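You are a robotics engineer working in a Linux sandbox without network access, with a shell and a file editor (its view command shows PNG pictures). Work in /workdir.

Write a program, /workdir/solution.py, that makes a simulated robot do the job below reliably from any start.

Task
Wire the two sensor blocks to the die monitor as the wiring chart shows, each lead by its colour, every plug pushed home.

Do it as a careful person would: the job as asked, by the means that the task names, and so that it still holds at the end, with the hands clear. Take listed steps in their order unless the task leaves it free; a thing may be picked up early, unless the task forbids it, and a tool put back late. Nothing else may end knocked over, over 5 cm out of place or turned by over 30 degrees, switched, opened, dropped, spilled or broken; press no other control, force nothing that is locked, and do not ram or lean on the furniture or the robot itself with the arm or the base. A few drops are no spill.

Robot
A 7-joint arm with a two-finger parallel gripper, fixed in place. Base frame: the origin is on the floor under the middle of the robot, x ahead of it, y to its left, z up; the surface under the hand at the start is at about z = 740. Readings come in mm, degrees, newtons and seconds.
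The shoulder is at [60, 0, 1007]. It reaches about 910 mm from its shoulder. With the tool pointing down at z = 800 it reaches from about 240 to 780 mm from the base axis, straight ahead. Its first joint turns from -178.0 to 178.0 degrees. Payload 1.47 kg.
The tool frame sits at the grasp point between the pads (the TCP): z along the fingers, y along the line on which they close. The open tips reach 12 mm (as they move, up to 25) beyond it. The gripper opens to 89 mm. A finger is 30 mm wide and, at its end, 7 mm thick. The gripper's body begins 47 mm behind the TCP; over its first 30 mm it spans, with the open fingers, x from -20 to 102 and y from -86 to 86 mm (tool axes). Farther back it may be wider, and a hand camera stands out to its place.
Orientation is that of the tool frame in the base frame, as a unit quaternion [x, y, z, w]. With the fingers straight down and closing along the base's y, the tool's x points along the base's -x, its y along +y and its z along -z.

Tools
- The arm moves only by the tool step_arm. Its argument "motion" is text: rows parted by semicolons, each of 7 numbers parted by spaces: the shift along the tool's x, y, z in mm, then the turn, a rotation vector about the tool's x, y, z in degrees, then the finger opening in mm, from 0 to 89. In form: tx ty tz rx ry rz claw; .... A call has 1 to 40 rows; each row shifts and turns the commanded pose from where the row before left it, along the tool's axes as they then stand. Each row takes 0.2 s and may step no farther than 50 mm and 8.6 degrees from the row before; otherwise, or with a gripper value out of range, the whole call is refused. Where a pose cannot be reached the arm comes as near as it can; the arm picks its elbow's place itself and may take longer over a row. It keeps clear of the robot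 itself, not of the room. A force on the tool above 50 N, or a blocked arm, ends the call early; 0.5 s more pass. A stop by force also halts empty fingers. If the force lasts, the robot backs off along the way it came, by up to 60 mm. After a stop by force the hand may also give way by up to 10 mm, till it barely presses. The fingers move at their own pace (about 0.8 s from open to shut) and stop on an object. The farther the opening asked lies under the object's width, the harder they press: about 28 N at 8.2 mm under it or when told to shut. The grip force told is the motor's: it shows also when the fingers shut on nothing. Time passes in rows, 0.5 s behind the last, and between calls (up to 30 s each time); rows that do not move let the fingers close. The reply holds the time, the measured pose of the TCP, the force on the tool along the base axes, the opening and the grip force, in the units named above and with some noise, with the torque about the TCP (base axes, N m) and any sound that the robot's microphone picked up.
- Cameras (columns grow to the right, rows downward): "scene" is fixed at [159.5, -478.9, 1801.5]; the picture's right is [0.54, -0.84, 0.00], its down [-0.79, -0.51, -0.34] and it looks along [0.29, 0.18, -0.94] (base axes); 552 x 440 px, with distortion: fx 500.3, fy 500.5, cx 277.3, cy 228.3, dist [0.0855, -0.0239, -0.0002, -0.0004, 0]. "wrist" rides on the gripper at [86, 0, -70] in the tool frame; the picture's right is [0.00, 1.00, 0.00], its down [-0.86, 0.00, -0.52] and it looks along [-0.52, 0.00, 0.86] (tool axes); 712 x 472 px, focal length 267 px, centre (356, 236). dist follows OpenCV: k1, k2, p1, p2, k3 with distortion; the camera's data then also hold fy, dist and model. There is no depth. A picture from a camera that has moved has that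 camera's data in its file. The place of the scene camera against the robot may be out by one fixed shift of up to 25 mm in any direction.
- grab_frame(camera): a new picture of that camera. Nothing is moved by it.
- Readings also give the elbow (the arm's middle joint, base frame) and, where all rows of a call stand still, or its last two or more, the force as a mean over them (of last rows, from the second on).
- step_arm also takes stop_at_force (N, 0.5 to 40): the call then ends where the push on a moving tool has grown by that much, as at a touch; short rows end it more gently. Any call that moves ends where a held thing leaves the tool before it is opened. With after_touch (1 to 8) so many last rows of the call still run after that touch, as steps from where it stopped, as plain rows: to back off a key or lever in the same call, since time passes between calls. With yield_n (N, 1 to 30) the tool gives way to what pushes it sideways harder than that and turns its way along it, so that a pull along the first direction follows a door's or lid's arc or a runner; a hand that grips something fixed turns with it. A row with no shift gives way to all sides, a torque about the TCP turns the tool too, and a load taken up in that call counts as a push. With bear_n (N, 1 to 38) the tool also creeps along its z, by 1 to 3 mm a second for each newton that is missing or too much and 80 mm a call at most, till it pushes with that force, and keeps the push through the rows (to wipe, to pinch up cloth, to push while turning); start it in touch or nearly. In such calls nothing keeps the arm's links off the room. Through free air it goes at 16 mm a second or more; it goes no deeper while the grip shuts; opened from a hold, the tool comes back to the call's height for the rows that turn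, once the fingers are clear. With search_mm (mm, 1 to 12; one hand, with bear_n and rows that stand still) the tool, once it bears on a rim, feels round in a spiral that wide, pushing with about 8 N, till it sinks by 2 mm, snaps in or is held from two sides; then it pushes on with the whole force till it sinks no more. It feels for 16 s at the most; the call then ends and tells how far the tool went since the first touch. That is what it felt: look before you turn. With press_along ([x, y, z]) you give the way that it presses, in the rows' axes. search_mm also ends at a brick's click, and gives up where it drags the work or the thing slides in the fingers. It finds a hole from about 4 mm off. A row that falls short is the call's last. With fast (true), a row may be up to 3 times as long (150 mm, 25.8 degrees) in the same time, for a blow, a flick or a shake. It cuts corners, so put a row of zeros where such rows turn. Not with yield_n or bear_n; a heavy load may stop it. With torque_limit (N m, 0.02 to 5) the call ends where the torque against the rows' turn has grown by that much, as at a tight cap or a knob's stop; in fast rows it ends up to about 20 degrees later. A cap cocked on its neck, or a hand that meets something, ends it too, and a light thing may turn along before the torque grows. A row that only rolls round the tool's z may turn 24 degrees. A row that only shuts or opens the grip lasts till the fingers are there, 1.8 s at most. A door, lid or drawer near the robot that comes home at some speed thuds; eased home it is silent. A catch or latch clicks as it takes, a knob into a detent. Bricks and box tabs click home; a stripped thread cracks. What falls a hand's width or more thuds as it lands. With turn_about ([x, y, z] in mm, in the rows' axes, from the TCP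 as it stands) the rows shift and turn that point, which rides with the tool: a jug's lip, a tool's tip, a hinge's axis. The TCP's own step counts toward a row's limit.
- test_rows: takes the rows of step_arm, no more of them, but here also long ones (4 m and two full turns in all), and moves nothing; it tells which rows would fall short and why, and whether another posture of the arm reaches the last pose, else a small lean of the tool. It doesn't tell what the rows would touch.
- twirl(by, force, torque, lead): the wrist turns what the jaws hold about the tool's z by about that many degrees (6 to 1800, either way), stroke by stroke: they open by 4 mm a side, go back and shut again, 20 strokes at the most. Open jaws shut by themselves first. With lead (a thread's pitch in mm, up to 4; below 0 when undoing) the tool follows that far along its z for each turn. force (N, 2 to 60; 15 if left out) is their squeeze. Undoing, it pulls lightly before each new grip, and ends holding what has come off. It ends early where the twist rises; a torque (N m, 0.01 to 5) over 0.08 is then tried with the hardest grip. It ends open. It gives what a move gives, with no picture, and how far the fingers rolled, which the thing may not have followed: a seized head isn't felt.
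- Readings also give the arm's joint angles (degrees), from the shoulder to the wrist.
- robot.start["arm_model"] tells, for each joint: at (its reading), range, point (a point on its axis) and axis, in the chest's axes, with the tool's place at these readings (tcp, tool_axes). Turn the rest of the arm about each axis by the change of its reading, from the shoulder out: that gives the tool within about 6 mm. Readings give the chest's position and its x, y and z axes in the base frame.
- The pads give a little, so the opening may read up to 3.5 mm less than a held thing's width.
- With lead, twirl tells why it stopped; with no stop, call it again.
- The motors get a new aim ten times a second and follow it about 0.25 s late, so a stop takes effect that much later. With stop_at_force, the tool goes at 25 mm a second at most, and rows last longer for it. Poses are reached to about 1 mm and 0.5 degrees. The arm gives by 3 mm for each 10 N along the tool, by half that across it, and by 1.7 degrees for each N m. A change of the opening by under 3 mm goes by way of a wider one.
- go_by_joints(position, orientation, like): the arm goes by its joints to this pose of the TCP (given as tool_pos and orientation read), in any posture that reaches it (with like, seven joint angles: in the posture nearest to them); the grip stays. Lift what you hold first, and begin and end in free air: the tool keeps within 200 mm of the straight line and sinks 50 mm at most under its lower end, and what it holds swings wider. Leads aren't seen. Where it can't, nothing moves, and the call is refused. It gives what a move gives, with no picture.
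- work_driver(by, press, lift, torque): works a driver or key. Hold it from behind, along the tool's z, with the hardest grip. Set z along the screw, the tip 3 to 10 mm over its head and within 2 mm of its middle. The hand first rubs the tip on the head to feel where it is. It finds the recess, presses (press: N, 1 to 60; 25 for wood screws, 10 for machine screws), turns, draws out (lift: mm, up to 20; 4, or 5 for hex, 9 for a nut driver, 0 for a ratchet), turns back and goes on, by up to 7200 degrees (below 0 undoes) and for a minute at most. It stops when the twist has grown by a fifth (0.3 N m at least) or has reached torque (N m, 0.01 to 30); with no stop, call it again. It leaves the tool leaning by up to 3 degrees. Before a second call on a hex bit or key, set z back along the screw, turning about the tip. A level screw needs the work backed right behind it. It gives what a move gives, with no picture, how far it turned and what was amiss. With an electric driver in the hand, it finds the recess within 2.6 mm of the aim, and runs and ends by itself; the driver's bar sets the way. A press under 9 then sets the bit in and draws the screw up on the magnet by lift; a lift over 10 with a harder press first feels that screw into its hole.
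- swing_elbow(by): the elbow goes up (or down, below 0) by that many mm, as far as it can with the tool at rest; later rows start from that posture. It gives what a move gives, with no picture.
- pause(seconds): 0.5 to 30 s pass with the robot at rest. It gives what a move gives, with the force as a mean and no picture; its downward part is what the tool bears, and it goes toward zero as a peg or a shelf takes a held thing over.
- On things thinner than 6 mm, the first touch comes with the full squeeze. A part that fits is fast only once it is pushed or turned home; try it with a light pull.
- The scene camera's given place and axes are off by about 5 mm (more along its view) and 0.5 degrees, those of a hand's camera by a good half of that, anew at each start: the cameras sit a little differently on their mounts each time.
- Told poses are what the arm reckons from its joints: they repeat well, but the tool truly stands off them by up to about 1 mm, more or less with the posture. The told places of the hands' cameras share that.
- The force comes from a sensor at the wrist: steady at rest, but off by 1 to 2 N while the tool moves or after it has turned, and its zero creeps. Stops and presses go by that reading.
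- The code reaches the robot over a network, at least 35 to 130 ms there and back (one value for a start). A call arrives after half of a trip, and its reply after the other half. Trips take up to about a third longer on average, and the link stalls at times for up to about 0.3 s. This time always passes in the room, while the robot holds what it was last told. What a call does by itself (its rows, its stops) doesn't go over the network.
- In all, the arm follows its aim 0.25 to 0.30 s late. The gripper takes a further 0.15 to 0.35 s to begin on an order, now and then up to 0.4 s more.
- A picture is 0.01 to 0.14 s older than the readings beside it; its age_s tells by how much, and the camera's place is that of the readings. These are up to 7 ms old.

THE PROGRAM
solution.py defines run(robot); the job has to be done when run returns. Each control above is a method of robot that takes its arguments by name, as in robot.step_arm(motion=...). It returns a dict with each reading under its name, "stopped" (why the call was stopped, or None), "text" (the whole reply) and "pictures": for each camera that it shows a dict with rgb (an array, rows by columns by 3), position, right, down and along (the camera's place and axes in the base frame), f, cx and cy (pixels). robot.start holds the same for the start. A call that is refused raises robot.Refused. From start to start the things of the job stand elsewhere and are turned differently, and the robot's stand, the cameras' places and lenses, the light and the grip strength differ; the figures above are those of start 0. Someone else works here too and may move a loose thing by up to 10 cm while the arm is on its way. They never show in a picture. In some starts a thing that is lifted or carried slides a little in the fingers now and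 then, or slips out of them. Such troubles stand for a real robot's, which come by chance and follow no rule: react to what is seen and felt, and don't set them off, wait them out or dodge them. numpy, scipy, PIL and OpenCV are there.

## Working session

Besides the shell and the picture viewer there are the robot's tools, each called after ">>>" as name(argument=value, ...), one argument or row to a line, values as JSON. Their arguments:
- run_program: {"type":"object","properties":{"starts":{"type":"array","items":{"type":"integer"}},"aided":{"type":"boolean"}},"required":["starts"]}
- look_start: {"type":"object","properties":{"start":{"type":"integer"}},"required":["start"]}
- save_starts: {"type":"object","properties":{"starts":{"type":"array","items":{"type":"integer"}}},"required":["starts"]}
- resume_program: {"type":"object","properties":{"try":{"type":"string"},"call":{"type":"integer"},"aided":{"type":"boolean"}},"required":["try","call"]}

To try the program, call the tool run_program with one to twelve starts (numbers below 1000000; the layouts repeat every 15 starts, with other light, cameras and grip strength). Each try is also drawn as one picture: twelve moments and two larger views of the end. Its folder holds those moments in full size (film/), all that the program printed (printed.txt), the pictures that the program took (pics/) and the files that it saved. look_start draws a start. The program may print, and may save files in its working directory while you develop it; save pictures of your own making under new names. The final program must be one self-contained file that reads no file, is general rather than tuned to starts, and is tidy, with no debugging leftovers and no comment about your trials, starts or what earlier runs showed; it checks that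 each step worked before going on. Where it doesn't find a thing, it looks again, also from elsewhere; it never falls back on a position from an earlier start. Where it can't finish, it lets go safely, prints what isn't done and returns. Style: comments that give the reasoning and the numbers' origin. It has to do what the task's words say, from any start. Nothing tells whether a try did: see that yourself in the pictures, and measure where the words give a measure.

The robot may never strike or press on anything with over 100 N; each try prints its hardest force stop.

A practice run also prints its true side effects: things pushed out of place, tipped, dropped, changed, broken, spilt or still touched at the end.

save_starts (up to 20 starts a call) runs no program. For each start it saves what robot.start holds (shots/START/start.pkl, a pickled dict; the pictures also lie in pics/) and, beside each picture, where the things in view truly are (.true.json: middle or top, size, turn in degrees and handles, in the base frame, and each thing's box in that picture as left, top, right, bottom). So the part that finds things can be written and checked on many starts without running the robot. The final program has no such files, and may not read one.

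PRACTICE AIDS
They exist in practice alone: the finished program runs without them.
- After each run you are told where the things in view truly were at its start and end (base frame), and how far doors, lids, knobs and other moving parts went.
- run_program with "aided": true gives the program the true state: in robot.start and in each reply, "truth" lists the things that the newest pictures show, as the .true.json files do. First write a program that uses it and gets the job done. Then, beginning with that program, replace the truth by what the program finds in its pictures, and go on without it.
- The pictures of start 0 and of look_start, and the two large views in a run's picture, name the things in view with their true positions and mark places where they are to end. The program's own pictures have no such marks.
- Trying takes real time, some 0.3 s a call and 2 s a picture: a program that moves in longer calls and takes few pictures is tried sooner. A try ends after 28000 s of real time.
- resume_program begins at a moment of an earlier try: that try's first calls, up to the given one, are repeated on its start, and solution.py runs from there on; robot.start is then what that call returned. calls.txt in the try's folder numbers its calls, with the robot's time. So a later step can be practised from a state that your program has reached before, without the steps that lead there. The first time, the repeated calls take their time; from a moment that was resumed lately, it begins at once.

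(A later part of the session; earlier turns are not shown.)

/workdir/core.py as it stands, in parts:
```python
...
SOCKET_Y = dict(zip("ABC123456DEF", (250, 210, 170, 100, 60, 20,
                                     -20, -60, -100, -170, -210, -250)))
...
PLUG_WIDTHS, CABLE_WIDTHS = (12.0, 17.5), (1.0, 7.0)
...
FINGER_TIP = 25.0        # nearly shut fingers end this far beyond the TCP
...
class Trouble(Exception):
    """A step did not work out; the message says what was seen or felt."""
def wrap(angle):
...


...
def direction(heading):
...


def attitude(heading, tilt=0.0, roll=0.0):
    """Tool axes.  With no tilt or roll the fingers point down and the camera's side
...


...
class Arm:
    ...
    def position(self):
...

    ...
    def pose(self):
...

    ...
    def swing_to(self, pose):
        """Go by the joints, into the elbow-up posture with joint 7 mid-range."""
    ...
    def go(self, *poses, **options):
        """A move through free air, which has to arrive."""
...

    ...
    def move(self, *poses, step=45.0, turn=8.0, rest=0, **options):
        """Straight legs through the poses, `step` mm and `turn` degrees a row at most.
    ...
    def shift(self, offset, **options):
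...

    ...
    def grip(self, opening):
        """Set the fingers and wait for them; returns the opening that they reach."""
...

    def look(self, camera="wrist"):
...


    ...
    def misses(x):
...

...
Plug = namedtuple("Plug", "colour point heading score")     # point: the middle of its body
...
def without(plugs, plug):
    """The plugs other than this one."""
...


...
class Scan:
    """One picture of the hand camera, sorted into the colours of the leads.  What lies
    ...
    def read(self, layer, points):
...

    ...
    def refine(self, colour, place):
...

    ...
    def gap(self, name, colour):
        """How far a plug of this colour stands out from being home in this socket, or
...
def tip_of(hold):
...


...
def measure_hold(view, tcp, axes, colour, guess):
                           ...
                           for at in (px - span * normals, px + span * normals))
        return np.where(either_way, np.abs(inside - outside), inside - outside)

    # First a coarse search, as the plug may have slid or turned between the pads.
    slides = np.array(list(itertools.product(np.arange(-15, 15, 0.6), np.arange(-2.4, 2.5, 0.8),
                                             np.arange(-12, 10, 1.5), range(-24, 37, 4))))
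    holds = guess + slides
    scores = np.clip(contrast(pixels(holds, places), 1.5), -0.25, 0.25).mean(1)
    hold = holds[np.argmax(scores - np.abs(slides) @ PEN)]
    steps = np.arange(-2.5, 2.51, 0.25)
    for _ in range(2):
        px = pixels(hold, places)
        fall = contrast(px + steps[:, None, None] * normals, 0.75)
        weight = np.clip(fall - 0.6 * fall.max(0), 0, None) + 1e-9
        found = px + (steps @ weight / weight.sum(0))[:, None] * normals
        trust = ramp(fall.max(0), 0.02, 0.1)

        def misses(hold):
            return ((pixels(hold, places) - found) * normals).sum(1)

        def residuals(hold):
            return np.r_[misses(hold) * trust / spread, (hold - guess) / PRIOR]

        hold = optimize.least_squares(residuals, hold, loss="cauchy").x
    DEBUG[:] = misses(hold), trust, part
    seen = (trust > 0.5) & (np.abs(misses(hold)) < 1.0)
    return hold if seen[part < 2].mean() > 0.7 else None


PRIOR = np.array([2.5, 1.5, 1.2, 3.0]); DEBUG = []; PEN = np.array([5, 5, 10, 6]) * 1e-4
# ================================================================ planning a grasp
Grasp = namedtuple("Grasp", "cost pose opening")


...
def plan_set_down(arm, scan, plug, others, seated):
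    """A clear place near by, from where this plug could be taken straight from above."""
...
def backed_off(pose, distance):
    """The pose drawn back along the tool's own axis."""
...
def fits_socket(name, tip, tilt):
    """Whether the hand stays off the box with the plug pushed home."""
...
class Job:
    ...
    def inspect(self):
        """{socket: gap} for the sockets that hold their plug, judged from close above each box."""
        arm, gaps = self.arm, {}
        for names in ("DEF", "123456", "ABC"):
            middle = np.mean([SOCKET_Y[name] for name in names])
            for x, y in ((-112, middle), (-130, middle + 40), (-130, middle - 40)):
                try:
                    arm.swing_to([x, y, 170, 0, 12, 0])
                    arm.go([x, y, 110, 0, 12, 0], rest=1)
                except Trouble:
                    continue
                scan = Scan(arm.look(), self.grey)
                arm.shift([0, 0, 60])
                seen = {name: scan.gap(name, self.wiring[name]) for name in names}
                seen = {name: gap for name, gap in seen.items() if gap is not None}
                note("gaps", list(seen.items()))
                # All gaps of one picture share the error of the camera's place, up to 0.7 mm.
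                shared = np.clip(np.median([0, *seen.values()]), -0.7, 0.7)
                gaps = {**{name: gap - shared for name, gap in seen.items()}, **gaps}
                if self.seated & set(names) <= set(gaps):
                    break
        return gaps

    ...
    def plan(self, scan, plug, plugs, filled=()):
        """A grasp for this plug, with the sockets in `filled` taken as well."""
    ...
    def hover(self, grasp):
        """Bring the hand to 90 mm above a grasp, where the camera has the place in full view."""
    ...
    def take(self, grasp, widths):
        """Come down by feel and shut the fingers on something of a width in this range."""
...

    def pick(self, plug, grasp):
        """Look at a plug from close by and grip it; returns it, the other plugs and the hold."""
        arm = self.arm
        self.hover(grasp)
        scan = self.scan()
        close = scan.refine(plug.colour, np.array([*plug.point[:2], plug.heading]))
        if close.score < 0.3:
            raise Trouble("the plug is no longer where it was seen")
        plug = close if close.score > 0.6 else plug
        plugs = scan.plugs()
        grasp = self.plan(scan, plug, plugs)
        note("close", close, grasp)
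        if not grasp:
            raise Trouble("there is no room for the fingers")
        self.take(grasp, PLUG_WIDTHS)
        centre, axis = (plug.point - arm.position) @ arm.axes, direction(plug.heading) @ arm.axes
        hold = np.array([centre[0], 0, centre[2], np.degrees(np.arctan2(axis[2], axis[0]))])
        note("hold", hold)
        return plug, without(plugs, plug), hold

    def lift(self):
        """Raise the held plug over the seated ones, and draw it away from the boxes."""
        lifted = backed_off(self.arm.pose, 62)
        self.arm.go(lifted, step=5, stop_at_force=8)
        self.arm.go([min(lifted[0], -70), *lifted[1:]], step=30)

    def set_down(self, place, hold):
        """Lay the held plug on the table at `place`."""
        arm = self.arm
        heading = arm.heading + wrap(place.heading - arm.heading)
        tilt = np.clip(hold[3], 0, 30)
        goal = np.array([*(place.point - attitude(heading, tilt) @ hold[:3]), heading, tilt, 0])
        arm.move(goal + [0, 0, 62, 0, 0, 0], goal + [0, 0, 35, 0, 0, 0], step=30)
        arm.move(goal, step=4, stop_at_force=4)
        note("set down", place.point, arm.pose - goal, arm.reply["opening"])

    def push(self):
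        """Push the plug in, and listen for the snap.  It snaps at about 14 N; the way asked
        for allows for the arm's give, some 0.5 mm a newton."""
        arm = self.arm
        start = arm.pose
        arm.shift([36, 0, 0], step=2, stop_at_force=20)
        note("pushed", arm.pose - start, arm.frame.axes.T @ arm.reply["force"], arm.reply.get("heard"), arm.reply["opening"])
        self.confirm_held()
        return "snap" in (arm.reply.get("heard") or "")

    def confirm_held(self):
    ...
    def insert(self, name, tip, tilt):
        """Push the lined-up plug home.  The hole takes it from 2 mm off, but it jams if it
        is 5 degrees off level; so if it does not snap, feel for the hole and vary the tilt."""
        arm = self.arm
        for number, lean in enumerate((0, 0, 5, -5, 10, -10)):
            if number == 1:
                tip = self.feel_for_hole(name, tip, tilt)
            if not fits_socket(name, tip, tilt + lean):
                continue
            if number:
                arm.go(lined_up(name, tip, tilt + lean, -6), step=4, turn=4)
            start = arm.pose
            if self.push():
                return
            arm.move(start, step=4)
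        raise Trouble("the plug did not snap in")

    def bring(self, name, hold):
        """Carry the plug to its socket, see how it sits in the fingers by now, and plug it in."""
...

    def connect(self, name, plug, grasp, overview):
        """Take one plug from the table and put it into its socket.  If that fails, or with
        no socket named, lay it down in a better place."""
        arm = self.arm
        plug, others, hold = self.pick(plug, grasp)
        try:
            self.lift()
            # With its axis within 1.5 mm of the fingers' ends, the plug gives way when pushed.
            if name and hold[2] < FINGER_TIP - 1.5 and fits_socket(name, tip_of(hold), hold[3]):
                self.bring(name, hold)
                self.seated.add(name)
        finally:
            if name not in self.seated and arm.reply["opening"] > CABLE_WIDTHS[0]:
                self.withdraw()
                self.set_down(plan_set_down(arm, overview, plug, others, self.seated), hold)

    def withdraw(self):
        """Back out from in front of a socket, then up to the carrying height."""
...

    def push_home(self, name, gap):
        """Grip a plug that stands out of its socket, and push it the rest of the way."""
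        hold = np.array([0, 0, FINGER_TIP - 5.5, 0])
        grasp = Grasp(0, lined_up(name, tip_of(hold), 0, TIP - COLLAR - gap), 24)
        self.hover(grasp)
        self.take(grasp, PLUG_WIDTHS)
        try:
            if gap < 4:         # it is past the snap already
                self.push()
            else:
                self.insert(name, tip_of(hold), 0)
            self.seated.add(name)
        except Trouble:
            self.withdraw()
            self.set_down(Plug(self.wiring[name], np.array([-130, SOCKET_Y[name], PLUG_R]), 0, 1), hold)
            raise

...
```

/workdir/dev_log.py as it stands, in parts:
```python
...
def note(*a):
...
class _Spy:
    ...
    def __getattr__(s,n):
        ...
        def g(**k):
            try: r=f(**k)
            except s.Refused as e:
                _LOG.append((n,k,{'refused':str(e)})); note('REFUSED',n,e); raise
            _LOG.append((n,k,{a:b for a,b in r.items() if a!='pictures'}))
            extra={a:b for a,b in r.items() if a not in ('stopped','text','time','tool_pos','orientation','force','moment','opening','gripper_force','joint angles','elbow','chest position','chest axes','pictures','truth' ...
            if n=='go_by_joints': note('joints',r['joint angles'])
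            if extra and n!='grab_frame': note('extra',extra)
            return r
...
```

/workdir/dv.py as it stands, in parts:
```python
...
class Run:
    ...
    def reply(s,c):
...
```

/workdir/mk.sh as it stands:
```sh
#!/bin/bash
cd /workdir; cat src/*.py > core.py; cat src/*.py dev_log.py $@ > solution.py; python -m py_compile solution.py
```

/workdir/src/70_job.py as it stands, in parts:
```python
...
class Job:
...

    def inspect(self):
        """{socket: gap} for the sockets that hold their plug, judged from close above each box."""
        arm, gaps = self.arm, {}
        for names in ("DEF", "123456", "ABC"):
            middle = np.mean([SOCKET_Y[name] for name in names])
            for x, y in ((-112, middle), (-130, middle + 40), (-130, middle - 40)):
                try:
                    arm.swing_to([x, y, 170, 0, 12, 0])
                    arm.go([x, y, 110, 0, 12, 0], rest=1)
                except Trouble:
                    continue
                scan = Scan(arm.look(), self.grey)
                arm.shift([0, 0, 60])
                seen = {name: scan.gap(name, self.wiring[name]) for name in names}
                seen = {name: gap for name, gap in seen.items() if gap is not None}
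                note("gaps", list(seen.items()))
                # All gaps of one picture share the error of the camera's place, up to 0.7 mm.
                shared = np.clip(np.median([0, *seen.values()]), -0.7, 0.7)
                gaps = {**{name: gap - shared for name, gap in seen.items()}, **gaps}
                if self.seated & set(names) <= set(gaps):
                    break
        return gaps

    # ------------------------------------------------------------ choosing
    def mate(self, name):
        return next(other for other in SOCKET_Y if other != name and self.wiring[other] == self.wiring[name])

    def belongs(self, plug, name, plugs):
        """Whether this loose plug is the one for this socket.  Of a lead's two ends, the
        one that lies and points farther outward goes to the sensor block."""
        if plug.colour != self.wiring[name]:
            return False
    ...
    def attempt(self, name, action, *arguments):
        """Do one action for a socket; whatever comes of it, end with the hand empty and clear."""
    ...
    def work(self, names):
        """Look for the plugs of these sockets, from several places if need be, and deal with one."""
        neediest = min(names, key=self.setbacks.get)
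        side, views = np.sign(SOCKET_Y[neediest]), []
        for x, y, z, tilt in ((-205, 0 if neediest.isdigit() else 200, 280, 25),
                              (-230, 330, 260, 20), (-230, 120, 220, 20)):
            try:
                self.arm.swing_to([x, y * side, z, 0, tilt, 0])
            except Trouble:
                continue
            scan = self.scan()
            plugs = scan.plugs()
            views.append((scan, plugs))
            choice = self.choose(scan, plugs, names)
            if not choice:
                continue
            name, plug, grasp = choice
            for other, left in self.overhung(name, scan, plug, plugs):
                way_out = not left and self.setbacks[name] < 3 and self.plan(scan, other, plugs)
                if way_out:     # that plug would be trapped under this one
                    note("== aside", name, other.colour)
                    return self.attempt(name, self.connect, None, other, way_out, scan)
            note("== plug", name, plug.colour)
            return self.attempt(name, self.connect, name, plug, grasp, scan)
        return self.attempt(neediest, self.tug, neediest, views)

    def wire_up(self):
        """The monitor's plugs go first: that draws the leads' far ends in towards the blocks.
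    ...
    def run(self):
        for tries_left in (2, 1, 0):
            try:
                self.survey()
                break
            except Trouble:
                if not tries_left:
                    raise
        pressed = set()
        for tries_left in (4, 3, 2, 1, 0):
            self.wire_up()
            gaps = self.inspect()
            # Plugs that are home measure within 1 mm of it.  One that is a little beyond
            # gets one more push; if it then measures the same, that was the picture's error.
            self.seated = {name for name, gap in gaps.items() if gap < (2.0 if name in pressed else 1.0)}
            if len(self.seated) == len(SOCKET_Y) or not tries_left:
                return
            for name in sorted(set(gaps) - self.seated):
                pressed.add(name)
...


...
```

```bash
cd /workdir && cat > ed.py <<'EOF'
class Ed:
    def __init__(s,p): s.p=p; s.s=open(p).read()
    def rep(s,old,new,cnt=1):
        assert s.s.count(old)==cnt,(old,s.s.count(old)); s.s=s.s.replace(old,new)
    def block(s,start,end,new):
        i=s.s.index(start); j=s.s.index(end,i); s.s=s.s[:i]+new+s.s[j:]
    def save(s): open(s.p,'w').write(s.s)
EOF
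python - <<'EOF'
from ed import Ed
e=Ed('src/70_job.py')
e.rep('''        self.confirm_held()
        return "snap" in (arm.reply.get("heard") or "")
''','''        return "snap" in (arm.reply.get("heard") or "")
''')
e.rep('''            arm.move(start, step=4)
        raise Trouble("the plug did not snap in")''','''            arm.move(start, step=4)
            self.confirm_held()
        raise Trouble("the plug did not snap in")''')
e.rep('''np.clip(np.median([0, *seen.values()]), -0.7, 0.7)''','''np.clip(min(seen.values(), default=0), -0.5, 0.7)''')
e.block('    def pick(self, plug, grasp):','    def push(self):','''    def pick(self, plug, grasp):
        """Look at a plug from close by, grip it and raise it over the seated ones.
        Returns the plug as it lay, the other loose plugs and the hold."""
        arm = self.arm
        self.hover(grasp)
        scan = self.scan()
        close = scan.refine(plug.colour, np.array([*plug.point[:2], plug.heading]))
        if close.score < 0.3:
            raise Trouble("the plug is no longer where it was seen")
        plug = close if close.score > 0.6 else plug
        plugs = scan.plugs()
        grasp = self.plan(scan, plug, plugs)
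        note("close", close, grasp)
        if not grasp:
            raise Trouble("there is no room for the fingers")
        self.take(grasp, PLUG_WIDTHS)
        centre, axis = (plug.point - arm.position) @ arm.axes, direction(plug.heading) @ arm.axes
        hold = np.array([centre[0], 0, centre[2], np.degrees(np.arctan2(axis[2], axis[0]))])
        note("hold", hold)
        down = arm.pose
        if arm.move(backed_off(down, 62), step=5, stop_at_force=10):
            arm.move(down, step=5, stop_at_force=5)
            raise Trouble("the lead is caught")
        arm.shift([min(-70 - arm.position[0], 0), 0, 0], step=30)       # away from the boxes
        self.confirm_held()
        return plug, without(plugs, plug), hold

    def set_down(self, place, hold):
        """Back away from the boxes and lay the plug, if it is still held, on the table at `place`."""
        arm = self.arm
        if arm.reply["opening"] < CABLE_WIDTHS[0]:
            return
        back = [min(arm.position[0], -75), *arm.pose[1:]]
        arm.move(back, [*back[:2], max(back[2], 90), *back[3:]], step=5, stop_at_force=20)
        heading = arm.heading + wrap(place.heading - arm.heading)
        tilt = np.clip(hold[3], 0, 30)
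        goal = np.array([*(place.point - attitude(heading, tilt) @ hold[:3]), heading, tilt, 0])
        arm.move(goal + [0, 0, 62, 0, 0, 0], goal + [0, 0, 35, 0, 0, 0], step=30)
        arm.move(goal, step=4, stop_at_force=4)
        note("set down", place.point, arm.pose - goal, arm.reply["opening"])

''')
e.block('    def connect(self, name, plug, grasp, overview):','    def push_home(','''    def connect(self, name, plug, grasp, overview):
        """Take one plug from the table and put it into its socket.  If that fails, or with
        no socket named, lay it down in a better place."""
        plug, others, hold = self.pick(plug, grasp)
        try:
            # With its axis within 1.5 mm of the fingers' ends, the plug gives way when pushed.
            if name and hold[2] < FINGER_TIP - 1.5 and fits_socket(name, tip_of(hold), hold[3]):
                self.bring(name, hold)
                self.seated.add(name)
        finally:
            if name not in self.seated:
                self.set_down(plan_set_down(self.arm, overview, plug, others, self.seated), hold)

''')
e.rep('''            self.withdraw()
            self.set_down(Plug(''','''            self.set_down(Plug(''')
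e.save()
e=Ed('src/55_held.py')
e.rep('''    hold = holds[np.argmax(scores - np.abs(slides) @ PEN)]''','''    hold = holds[np.argmax(scores - np.abs(slides) @ [5e-4, 5e-4, 1e-3, 6e-4])]     # ties go to the guess''')
e.rep('''(hold - guess) / PRIOR]''','''(hold - guess) / [2.5, 1.5, 1.2, 3.0]]''')
e.rep('''    DEBUG[:] = misses(hold), trust, part
''','')
e.rep('''PRIOR = np.array([2.5, 1.5, 1.2, 3.0]); DEBUG = []; PEN = np.array([5, 5, 10, 6]) * 1e-4


''','')
e.save()
e=Ed('dev_log.py')
e.rep("'stops so far' not in a","'stops so far' not in a and a!='stops so far'") if False else None
e.save()
EOF
./mk.sh && sed -n 95,330p src/70_job.py; python -m pyflakes core.py 2>/dev/null | grep -v "'note'"
```

```text
        outward = [side * (end.point + 100 * direction(end.heading))[1] for end in ends]
        is_outer = outward[0] > (outward[1] if len(ends) > 1 else 200)
        return self.mate(name) in self.seated or is_outer != name.isdigit()

    def plan(self, scan, plug, plugs, filled=()):
        """A grasp for this plug, with the sockets in `filled` taken as well."""
        return plan_grasp(self.arm, scan, plug, without(plugs, plug), {*self.seated, *filled}, self.failed)

    def overhung(self, name, scan, plug, plugs):
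        """The other loose plugs near this socket, each with the grasp left once it is filled."""
        return [(other, self.plan(scan, other, plugs, name))
                for other in without(plugs, plug) if other.score > 0.6 and covers(name, other)]

    def choose(self, scan, plugs, names):
        """The (socket, plug, grasp) to do next, or None.  A seated plug overhangs the table,
        so what lies near the fronts goes first.  Otherwise the order is such that a cable
        does not cross the plugs still to come: the monitor's sockets from the outside in,
        those of a block from the inside out."""
        options = []
        for name, plug in itertools.product(names, plugs):
            grasp = self.belongs(plug, name, plugs) and self.plan(scan, plug, plugs)
            note("option", name, plug.point[:2], plug.heading, plug.score, grasp and (grasp.cost, grasp.pose[4:])) if self.belongs(plug, name, plugs) else 0
            # Above a cost of 10 a finger is likely to land on another plug.
            if not grasp or grasp.cost > 10 + 3 * self.setbacks[name]:
                continue
            if not name.isdigit():
                rank = abs(SOCKET_Y[name]) / 20 + grasp.cost
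            elif plug.point[0] > -95:
                rank = -plug.point[0] / 20 + grasp.cost / 10 - 10
            else:
                rank = grasp.cost - abs(SOCKET_Y[name]) / 40
            rank += sum(6 if left else 20 for _, left in self.overhung(name, scan, plug, plugs))
            rank += 2 * self.setbacks[name] + 20 * max(0.75 - plug.score, 0)
            options.append((rank, name, plug, grasp))
        return min(options, key=lambda option: option[0])[1:] if options else None

    # ------------------------------------------------------------ handling
    def hover(self, grasp):
        """Bring the hand to 90 mm above a grasp, where the camera has the place in full view."""
        arm = self.arm
        above = backed_off(grasp.pose, 90)
        arm.swing_to(above + [*(-30 * direction(arm.bearing(above))[:2]), 55, 0, 0, 0])
        arm.claw = grasp.opening
        arm.go(above, rest=1)

    def take(self, grasp, widths):
        """Come down by feel and shut the fingers on something of a width in this range."""
        arm = self.arm
        arm.claw = grasp.opening
        arm.go(backed_off(grasp.pose, 75), backed_off(grasp.pose, 50))
        if not arm.move(backed_off(grasp.pose, 8), step=5, stop_at_force=5):
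            arm.move(grasp.pose, step=2, stop_at_force=4)
        short = np.linalg.norm(arm.position - grasp.pose[:3])
        width = arm.grip(0) if short < 7 else arm.claw
        if short < 7 and 0 <= width - widths[1] < 3.5:      # a cable as well: let it lie, grip higher
            arm.grip(grasp.opening)
            arm.move(backed_off(arm.pose, 3), step=2)
            width = arm.grip(0)
        note("width", width, "short", short, arm.reply["gripper_force"])
        if not widths[0] < width < widths[1]:
            self.failed.append(grasp.pose[:3])
            raise Trouble(f"no grip: the fingers stood {short:.0f} mm short and {width:.0f} mm apart")

    def let_go(self, height):
        """Open no wider than the gaps between the plugs allow, and rise by feel.  If a loop
        of cable has caught on a finger, sink back towards the boxes, where the loop is open."""
        arm = self.arm
        arm.grip(min(arm.reply["opening"] + 10, 24))
        for force in (5, 5, 8, 12, 20):
            up = backed_off(arm.pose, np.clip(125 - arm.position[2], 0, 70))
            top = [min(up[0], -60), up[1], max(up[2], height), *up[3:]]
            if not arm.move(up, top, step=5, stop_at_force=force):
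                break
            note("snag", arm.position, arm.reply["stopped"])
            arm.shift([np.clip(-75 - arm.position[0], 0, 25), 0, -12], step=5, stop_at_force=force)
        arm.grip(WIDE_OPEN)

    def pick(self, plug, grasp):
        """Look at a plug from close by, grip it and raise it over the seated ones.
        Returns the plug as it lay, the other loose plugs and the hold."""
        arm = self.arm
        self.hover(grasp)
        scan = self.scan()
        close = scan.refine(plug.colour, np.array([*plug.point[:2], plug.heading]))
        if close.score < 0.3:
            raise Trouble("the plug is no longer where it was seen")
        plug = close if close.score > 0.6 else plug
        plugs = scan.plugs()
        grasp = self.plan(scan, plug, plugs)
        note("close", close, grasp)
        if not grasp:
            raise Trouble("there is no room for the fingers")
        self.take(grasp, PLUG_WIDTHS)
        centre, axis = (plug.point - arm.position) @ arm.axes, direction(plug.heading) @ arm.axes
        hold = np.array([centre[0], 0, centre[2], np.degrees(np.arctan2(axis[2], axis[0]))])
        note("hold", hold)
        down = arm.pose
        if arm.move(backed_off(down, 62), step=5, stop_at_force=10):
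            arm.move(down, step=5, stop_at_force=5)
            raise Trouble("the lead is caught")
        arm.shift([min(-70 - arm.position[0], 0), 0, 0], step=30)       # away from the boxes
        self.confirm_held()
        return plug, without(plugs, plug), hold

    def set_down(self, place, hold):
        """Back away from the boxes and lay the plug, if it is still held, on the table at `place`."""
        arm = self.arm
        if arm.reply["opening"] < CABLE_WIDTHS[0]:
            return
        back = [min(arm.position[0], -75), *arm.pose[1:]]
        arm.move(back, [*back[:2], max(back[2], 90), *back[3:]], step=5, stop_at_force=20)
        heading = arm.heading + wrap(place.heading - arm.heading)
        tilt = np.clip(hold[3], 0, 30)
        goal = np.array([*(place.point - attitude(heading, tilt) @ hold[:3]), heading, tilt, 0])
        arm.move(goal + [0, 0, 62, 0, 0, 0], goal + [0, 0, 35, 0, 0, 0], step=30)
        arm.move(goal, step=4, stop_at_force=4)
        note("set down", place.point, arm.pose - goal, arm.reply["opening"])

    def push(self):
        """Push the plug in, and listen for the snap.  It snaps at about 14 N; the way asked
        for allows for the arm's give, some 0.5 mm a newton."""
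        arm = self.arm
        start = arm.pose
        arm.shift([36, 0, 0], step=2, stop_at_force=20)
        note("pushed", arm.pose - start, arm.frame.axes.T @ arm.reply["force"], arm.reply.get("heard"), arm.reply["opening"])
        return "snap" in (arm.reply.get("heard") or "")

    def confirm_held(self):
        if self.arm.reply["opening"] < PLUG_WIDTHS[0]:
            raise Trouble("the plug slipped out of the fingers")

    def feel_for_hole(self, name, tip, tilt):
        """Let the nose feel its way into the hole; returns where the tip then proves to be."""
        arm = self.arm
        arm.go(lined_up(name, tip, tilt, -8), step=4)
        arm.move(lined_up(name, tip, tilt, 16), step=2, stop_at_force=5)
        arm.send([[0] * 6] * 3, bear_n=6, search_mm=7, press_along=arm.axes[0].tolist())
        error = arm.position - lined_up(name, tip, tilt, 7)[:3]      # 6 N take the nose 7 mm in
        found = arm.reply["stopped"] or np.linalg.norm(error[1:]) < 3.5     # a miss ends 6 mm out
        note("felt", error, found)
        arm.shift([-16, 0, 0], step=4)
        if not found:
            raise Trouble("the plug did not find the hole")
        return tip - attitude(0, tilt).T @ error

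    def insert(self, name, tip, tilt):
        """Push the lined-up plug home.  The hole takes it from 2 mm off, but it jams if it
        is 5 degrees off level; so if it does not snap, feel for the hole and vary the tilt."""
        arm = self.arm
        for number, lean in enumerate((0, 0, 5, -5, 10, -10)):
            if number == 1:
                tip = self.feel_for_hole(name, tip, tilt)
            if not fits_socket(name, tip, tilt + lean):
                continue
            if number:
                arm.go(lined_up(name, tip, tilt + lean, -6), step=4, turn=4)
            start = arm.pose
            if self.push():
                return
            arm.move(start, step=4)
            self.confirm_held()
        raise Trouble("the plug did not snap in")

    def bring(self, name, hold):
        """Carry the plug to its socket, see how it sits in the fingers by now, and plug it in."""
        arm = self.arm
        ready = lined_up(name, tip_of(hold), hold[3], -35)      # nearer, the box hides the nose
        arm.go(ready + [0, 0, 30, 0, 0, 0], ready, step=25, rest=1)
        self.confirm_held()
        seen = measure_hold(arm.look(), arm.position, arm.axes, self.wiring[name], hold)
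        note("held", arm.reply["opening"], hold, seen, seen is not None and tip_of(seen) - tip_of(hold))
        if seen is None:
            raise Trouble("the plug is not seen straight in the fingers")
        tip, tilt = tip_of(seen), seen[3]
        # The picture gives height and pitch only to 2 mm and 3 degrees.  Unless the plug has
        # shifted by more, they are better known from the way it lay on the table.
        if abs(tip[2] - tip_of(hold)[2]) < 2 and abs(tilt - hold[3]) < 3:
            tip[2], tilt = tip_of(hold)[2], hold[3]
        if not fits_socket(name, tip, tilt):
            raise Trouble("the plug has slid too far in the fingers")
        arm.go(lined_up(name, tip, tilt, -30), step=10)
        arm.move(lined_up(name, tip, tilt, -6), step=5, stop_at_force=10)
        self.insert(name, tip, tilt)

    def connect(self, name, plug, grasp, overview):
        """Take one plug from the table and put it into its socket.  If that fails, or with
        no socket named, lay it down in a better place."""
        plug, others, hold = self.pick(plug, grasp)
        try:
            # With its axis within 1.5 mm of the fingers' ends, the plug gives way when pushed.
            if name and hold[2] < FINGER_TIP - 1.5 and fits_socket(name, tip_of(hold), hold[3]):
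                self.bring(name, hold)
                self.seated.add(name)
        finally:
            if name not in self.seated:
                self.set_down(plan_set_down(self.arm, overview, plug, others, self.seated), hold)

    def push_home(self, name, gap):
        """Grip a plug that stands out of its socket, and push it the rest of the way."""
        hold = np.array([0, 0, FINGER_TIP - 5.5, 0])
        grasp = Grasp(0, lined_up(name, tip_of(hold), 0, TIP - COLLAR - gap), 24)
        self.hover(grasp)
        self.take(grasp, PLUG_WIDTHS)
        try:
            if gap < 4:         # it is past the snap already
                self.push()
            else:
                self.insert(name, tip_of(hold), 0)
            self.seated.add(name)
        except Trouble:
            self.set_down(Plug(self.wiring[name], np.array([-130, SOCKET_Y[name], PLUG_R]), 0, 1), hold)
            raise

    def tug(self, name, views):
        """Draw a plug that is hidden, hemmed in or out of reach into the open by its cable."""
        arm, mate = self.arm, self.mate(name)
        sightings = [([plug for plug in plugs if self.belongs(plug, name, plugs)],
                      scan.cable(self.wiring[name]), scan, plugs) for scan, plugs in views]
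        sightings = [sighting for sighting in sightings if sighting[1]]
        if not sightings:
            raise Trouble("neither the plug nor its cable was seen")
        mine, stretches, scan, plugs = max(sightings, key=lambda s: (bool(s[0]), len(s[1])))
        if mine:
            end = mine[0].point
        else:       # the plug must be where the cable is farthest from its other end
            other = next((p.point for p in plugs if p.colour == self.wiring[name]), socket_point(mate))
            end = max((s.point for s in stretches), key=lambda point: np.linalg.norm(point - other))
        options = []
        for stretch in stretches:
            distance, bearing = np.linalg.norm(stretch.point - end), arm.bearing(stretch.point)
            stretch = stretch._replace(heading=bearing + wrap(2 * (stretch.heading - bearing)) / 2)
            grasp = distance > (45 if mine else 0) and self.plan(scan, stretch, plugs)
            if grasp:
                options.append((grasp.cost + distance / 40, stretch, grasp))
        if not options:
            raise Trouble("neither the plug nor its cable can be reached")Traceback (most recent call last):
  File "<stdin>", line 76, in <module>
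  File "/workdir/ed.py", line 4, in rep
    assert s.s.count(old)==cnt,(old,s.s.count(old)); s.s=s.s.replace(old,new)
           ^^^^^^^^^^^^^^^^^^^
AssertionError: ('PRIOR = np.array([2.5, 1.5, 1.2, 3.0]); DEBUG = []; PEN = np.array([5, 5, 10, 6]) * 1e-4\n\n\n', 0)
```

```bash
cd /workdir && python - <<'EOF'
from ed import Ed
e=Ed('src/55_held.py')
e.rep('''    hold = holds[np.argmax(scores - np.abs(slides) @ PEN)]''','''    hold = holds[np.argmax(scores - np.abs(slides) @ [5e-4, 5e-4, 1e-3, 6e-4])]     # ties go to the guess''')
e.rep('''(hold - guess) / PRIOR]''','''(hold - guess) / [2.5, 1.5, 1.2, 3.0]]''')
e.rep('''    DEBUG[:] = misses(hold), trust, part
''','')
e.s=e.s[:e.s.index('PRIOR = np.array')]
e.save()
e=Ed('src/70_job.py')
e.block('    def inspect(self):','    # ------------------------------------------------------------ choosing','''    def inspect(self, names):
        """{socket: gap} for those of one box's sockets that hold their plug, from close above."""
        arm, gaps = self.arm, {}
        middle = np.mean([SOCKET_Y[name] for name in names])
        for x, y in ((-112, middle), (-130, middle + 40), (-130, middle - 40)):
            try:
                arm.swing_to([x, y, 170, 0, 12, 0])
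                arm.go([x, y, 110, 0, 12, 0], rest=1)
            except Trouble:
                continue
            scan = Scan(arm.look(), self.grey)
            arm.shift([0, 0, 60])
            seen = {name: scan.gap(name, self.wiring[name]) for name in names}
            seen = {name: gap for name, gap in seen.items() if gap is not None}
            note("gaps", list(seen.items()))
            # All gaps of one picture share the error of the camera's place, some 0.6 mm at most.
            shared = np.clip(min(seen.values(), default=0), -0.6, 0.6)
            gaps = {**{name: gap - shared for name, gap in seen.items()}, **gaps}
            if self.seated & set(names) <= set(gaps):
                break
        return gaps

''')
e.rep('''            gaps = self.inspect()
''','''            gaps = {**self.inspect("DEF"), **self.inspect("123456"), **self.inspect("ABC")}
''')
e.rep('''        return self.attempt(neediest, self.tug, neediest, views)
''','''        if self.setbacks[neediest] and self.inspect(neediest):
            self.seated.add(neediest)       # it stayed in the socket; the last check will push it home
        else:
            self.attempt(neediest, self.tug, neediest, views)
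''')
e.rep('''                    return self.attempt(name, self.connect, None, other, way_out, scan)
            note("== plug", name, plug.colour)
            return self.attempt(name, self.connect, name, plug, grasp, scan)
''','''                    self.attempt(name, self.connect, None, other, way_out, scan)
                    return
            note("== plug", name, plug.colour)
            self.attempt(name, self.connect, name, plug, grasp, scan)
            return
''')
e.rep('''        if arm.move(backed_off(down, 62), step=5, stop_at_force=10):
            arm.move(down''','''        if arm.move(backed_off(down, 62), step=5, stop_at_force=10) and arm.grip(0) > PLUG_WIDTHS[0]:
            arm.move(down''')
e.rep('''        arm.shift([min(-70 - arm.position[0], 0), 0, 0], step=30)       # away from the boxes
        self.confirm_held()
''','''        self.confirm_held()
        if arm.position[0] > -70:       # away from the boxes, before the hand turns
            arm.shift([-70 - arm.position[0], 0, 0], step=30)
''')
e.rep('''        if arm.reply["opening"] < CABLE_WIDTHS[0]:
            return
''','''        if arm.grip(0) < CABLE_WIDTHS[0]:
            return
''')
e.save()
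e=Ed('dev_log.py')
e.rep("if extra and n!='grab_frame': note('extra',extra)","extra.pop('stops so far',None)\n            if r.get('heard') and 'snap' not in r['heard']: extra['heard']=r['heard']\n            if extra and n!='grab_frame': note('extra',extra)")
e.save()
EOF
./mk.sh && python -c "import core" && grep -n "'stops so far' not in a" dev_log.py | cut -c1-80
```

```text
22:            extra={a:b for a,b in r.items() if a not in ('stopped','text','ti
```

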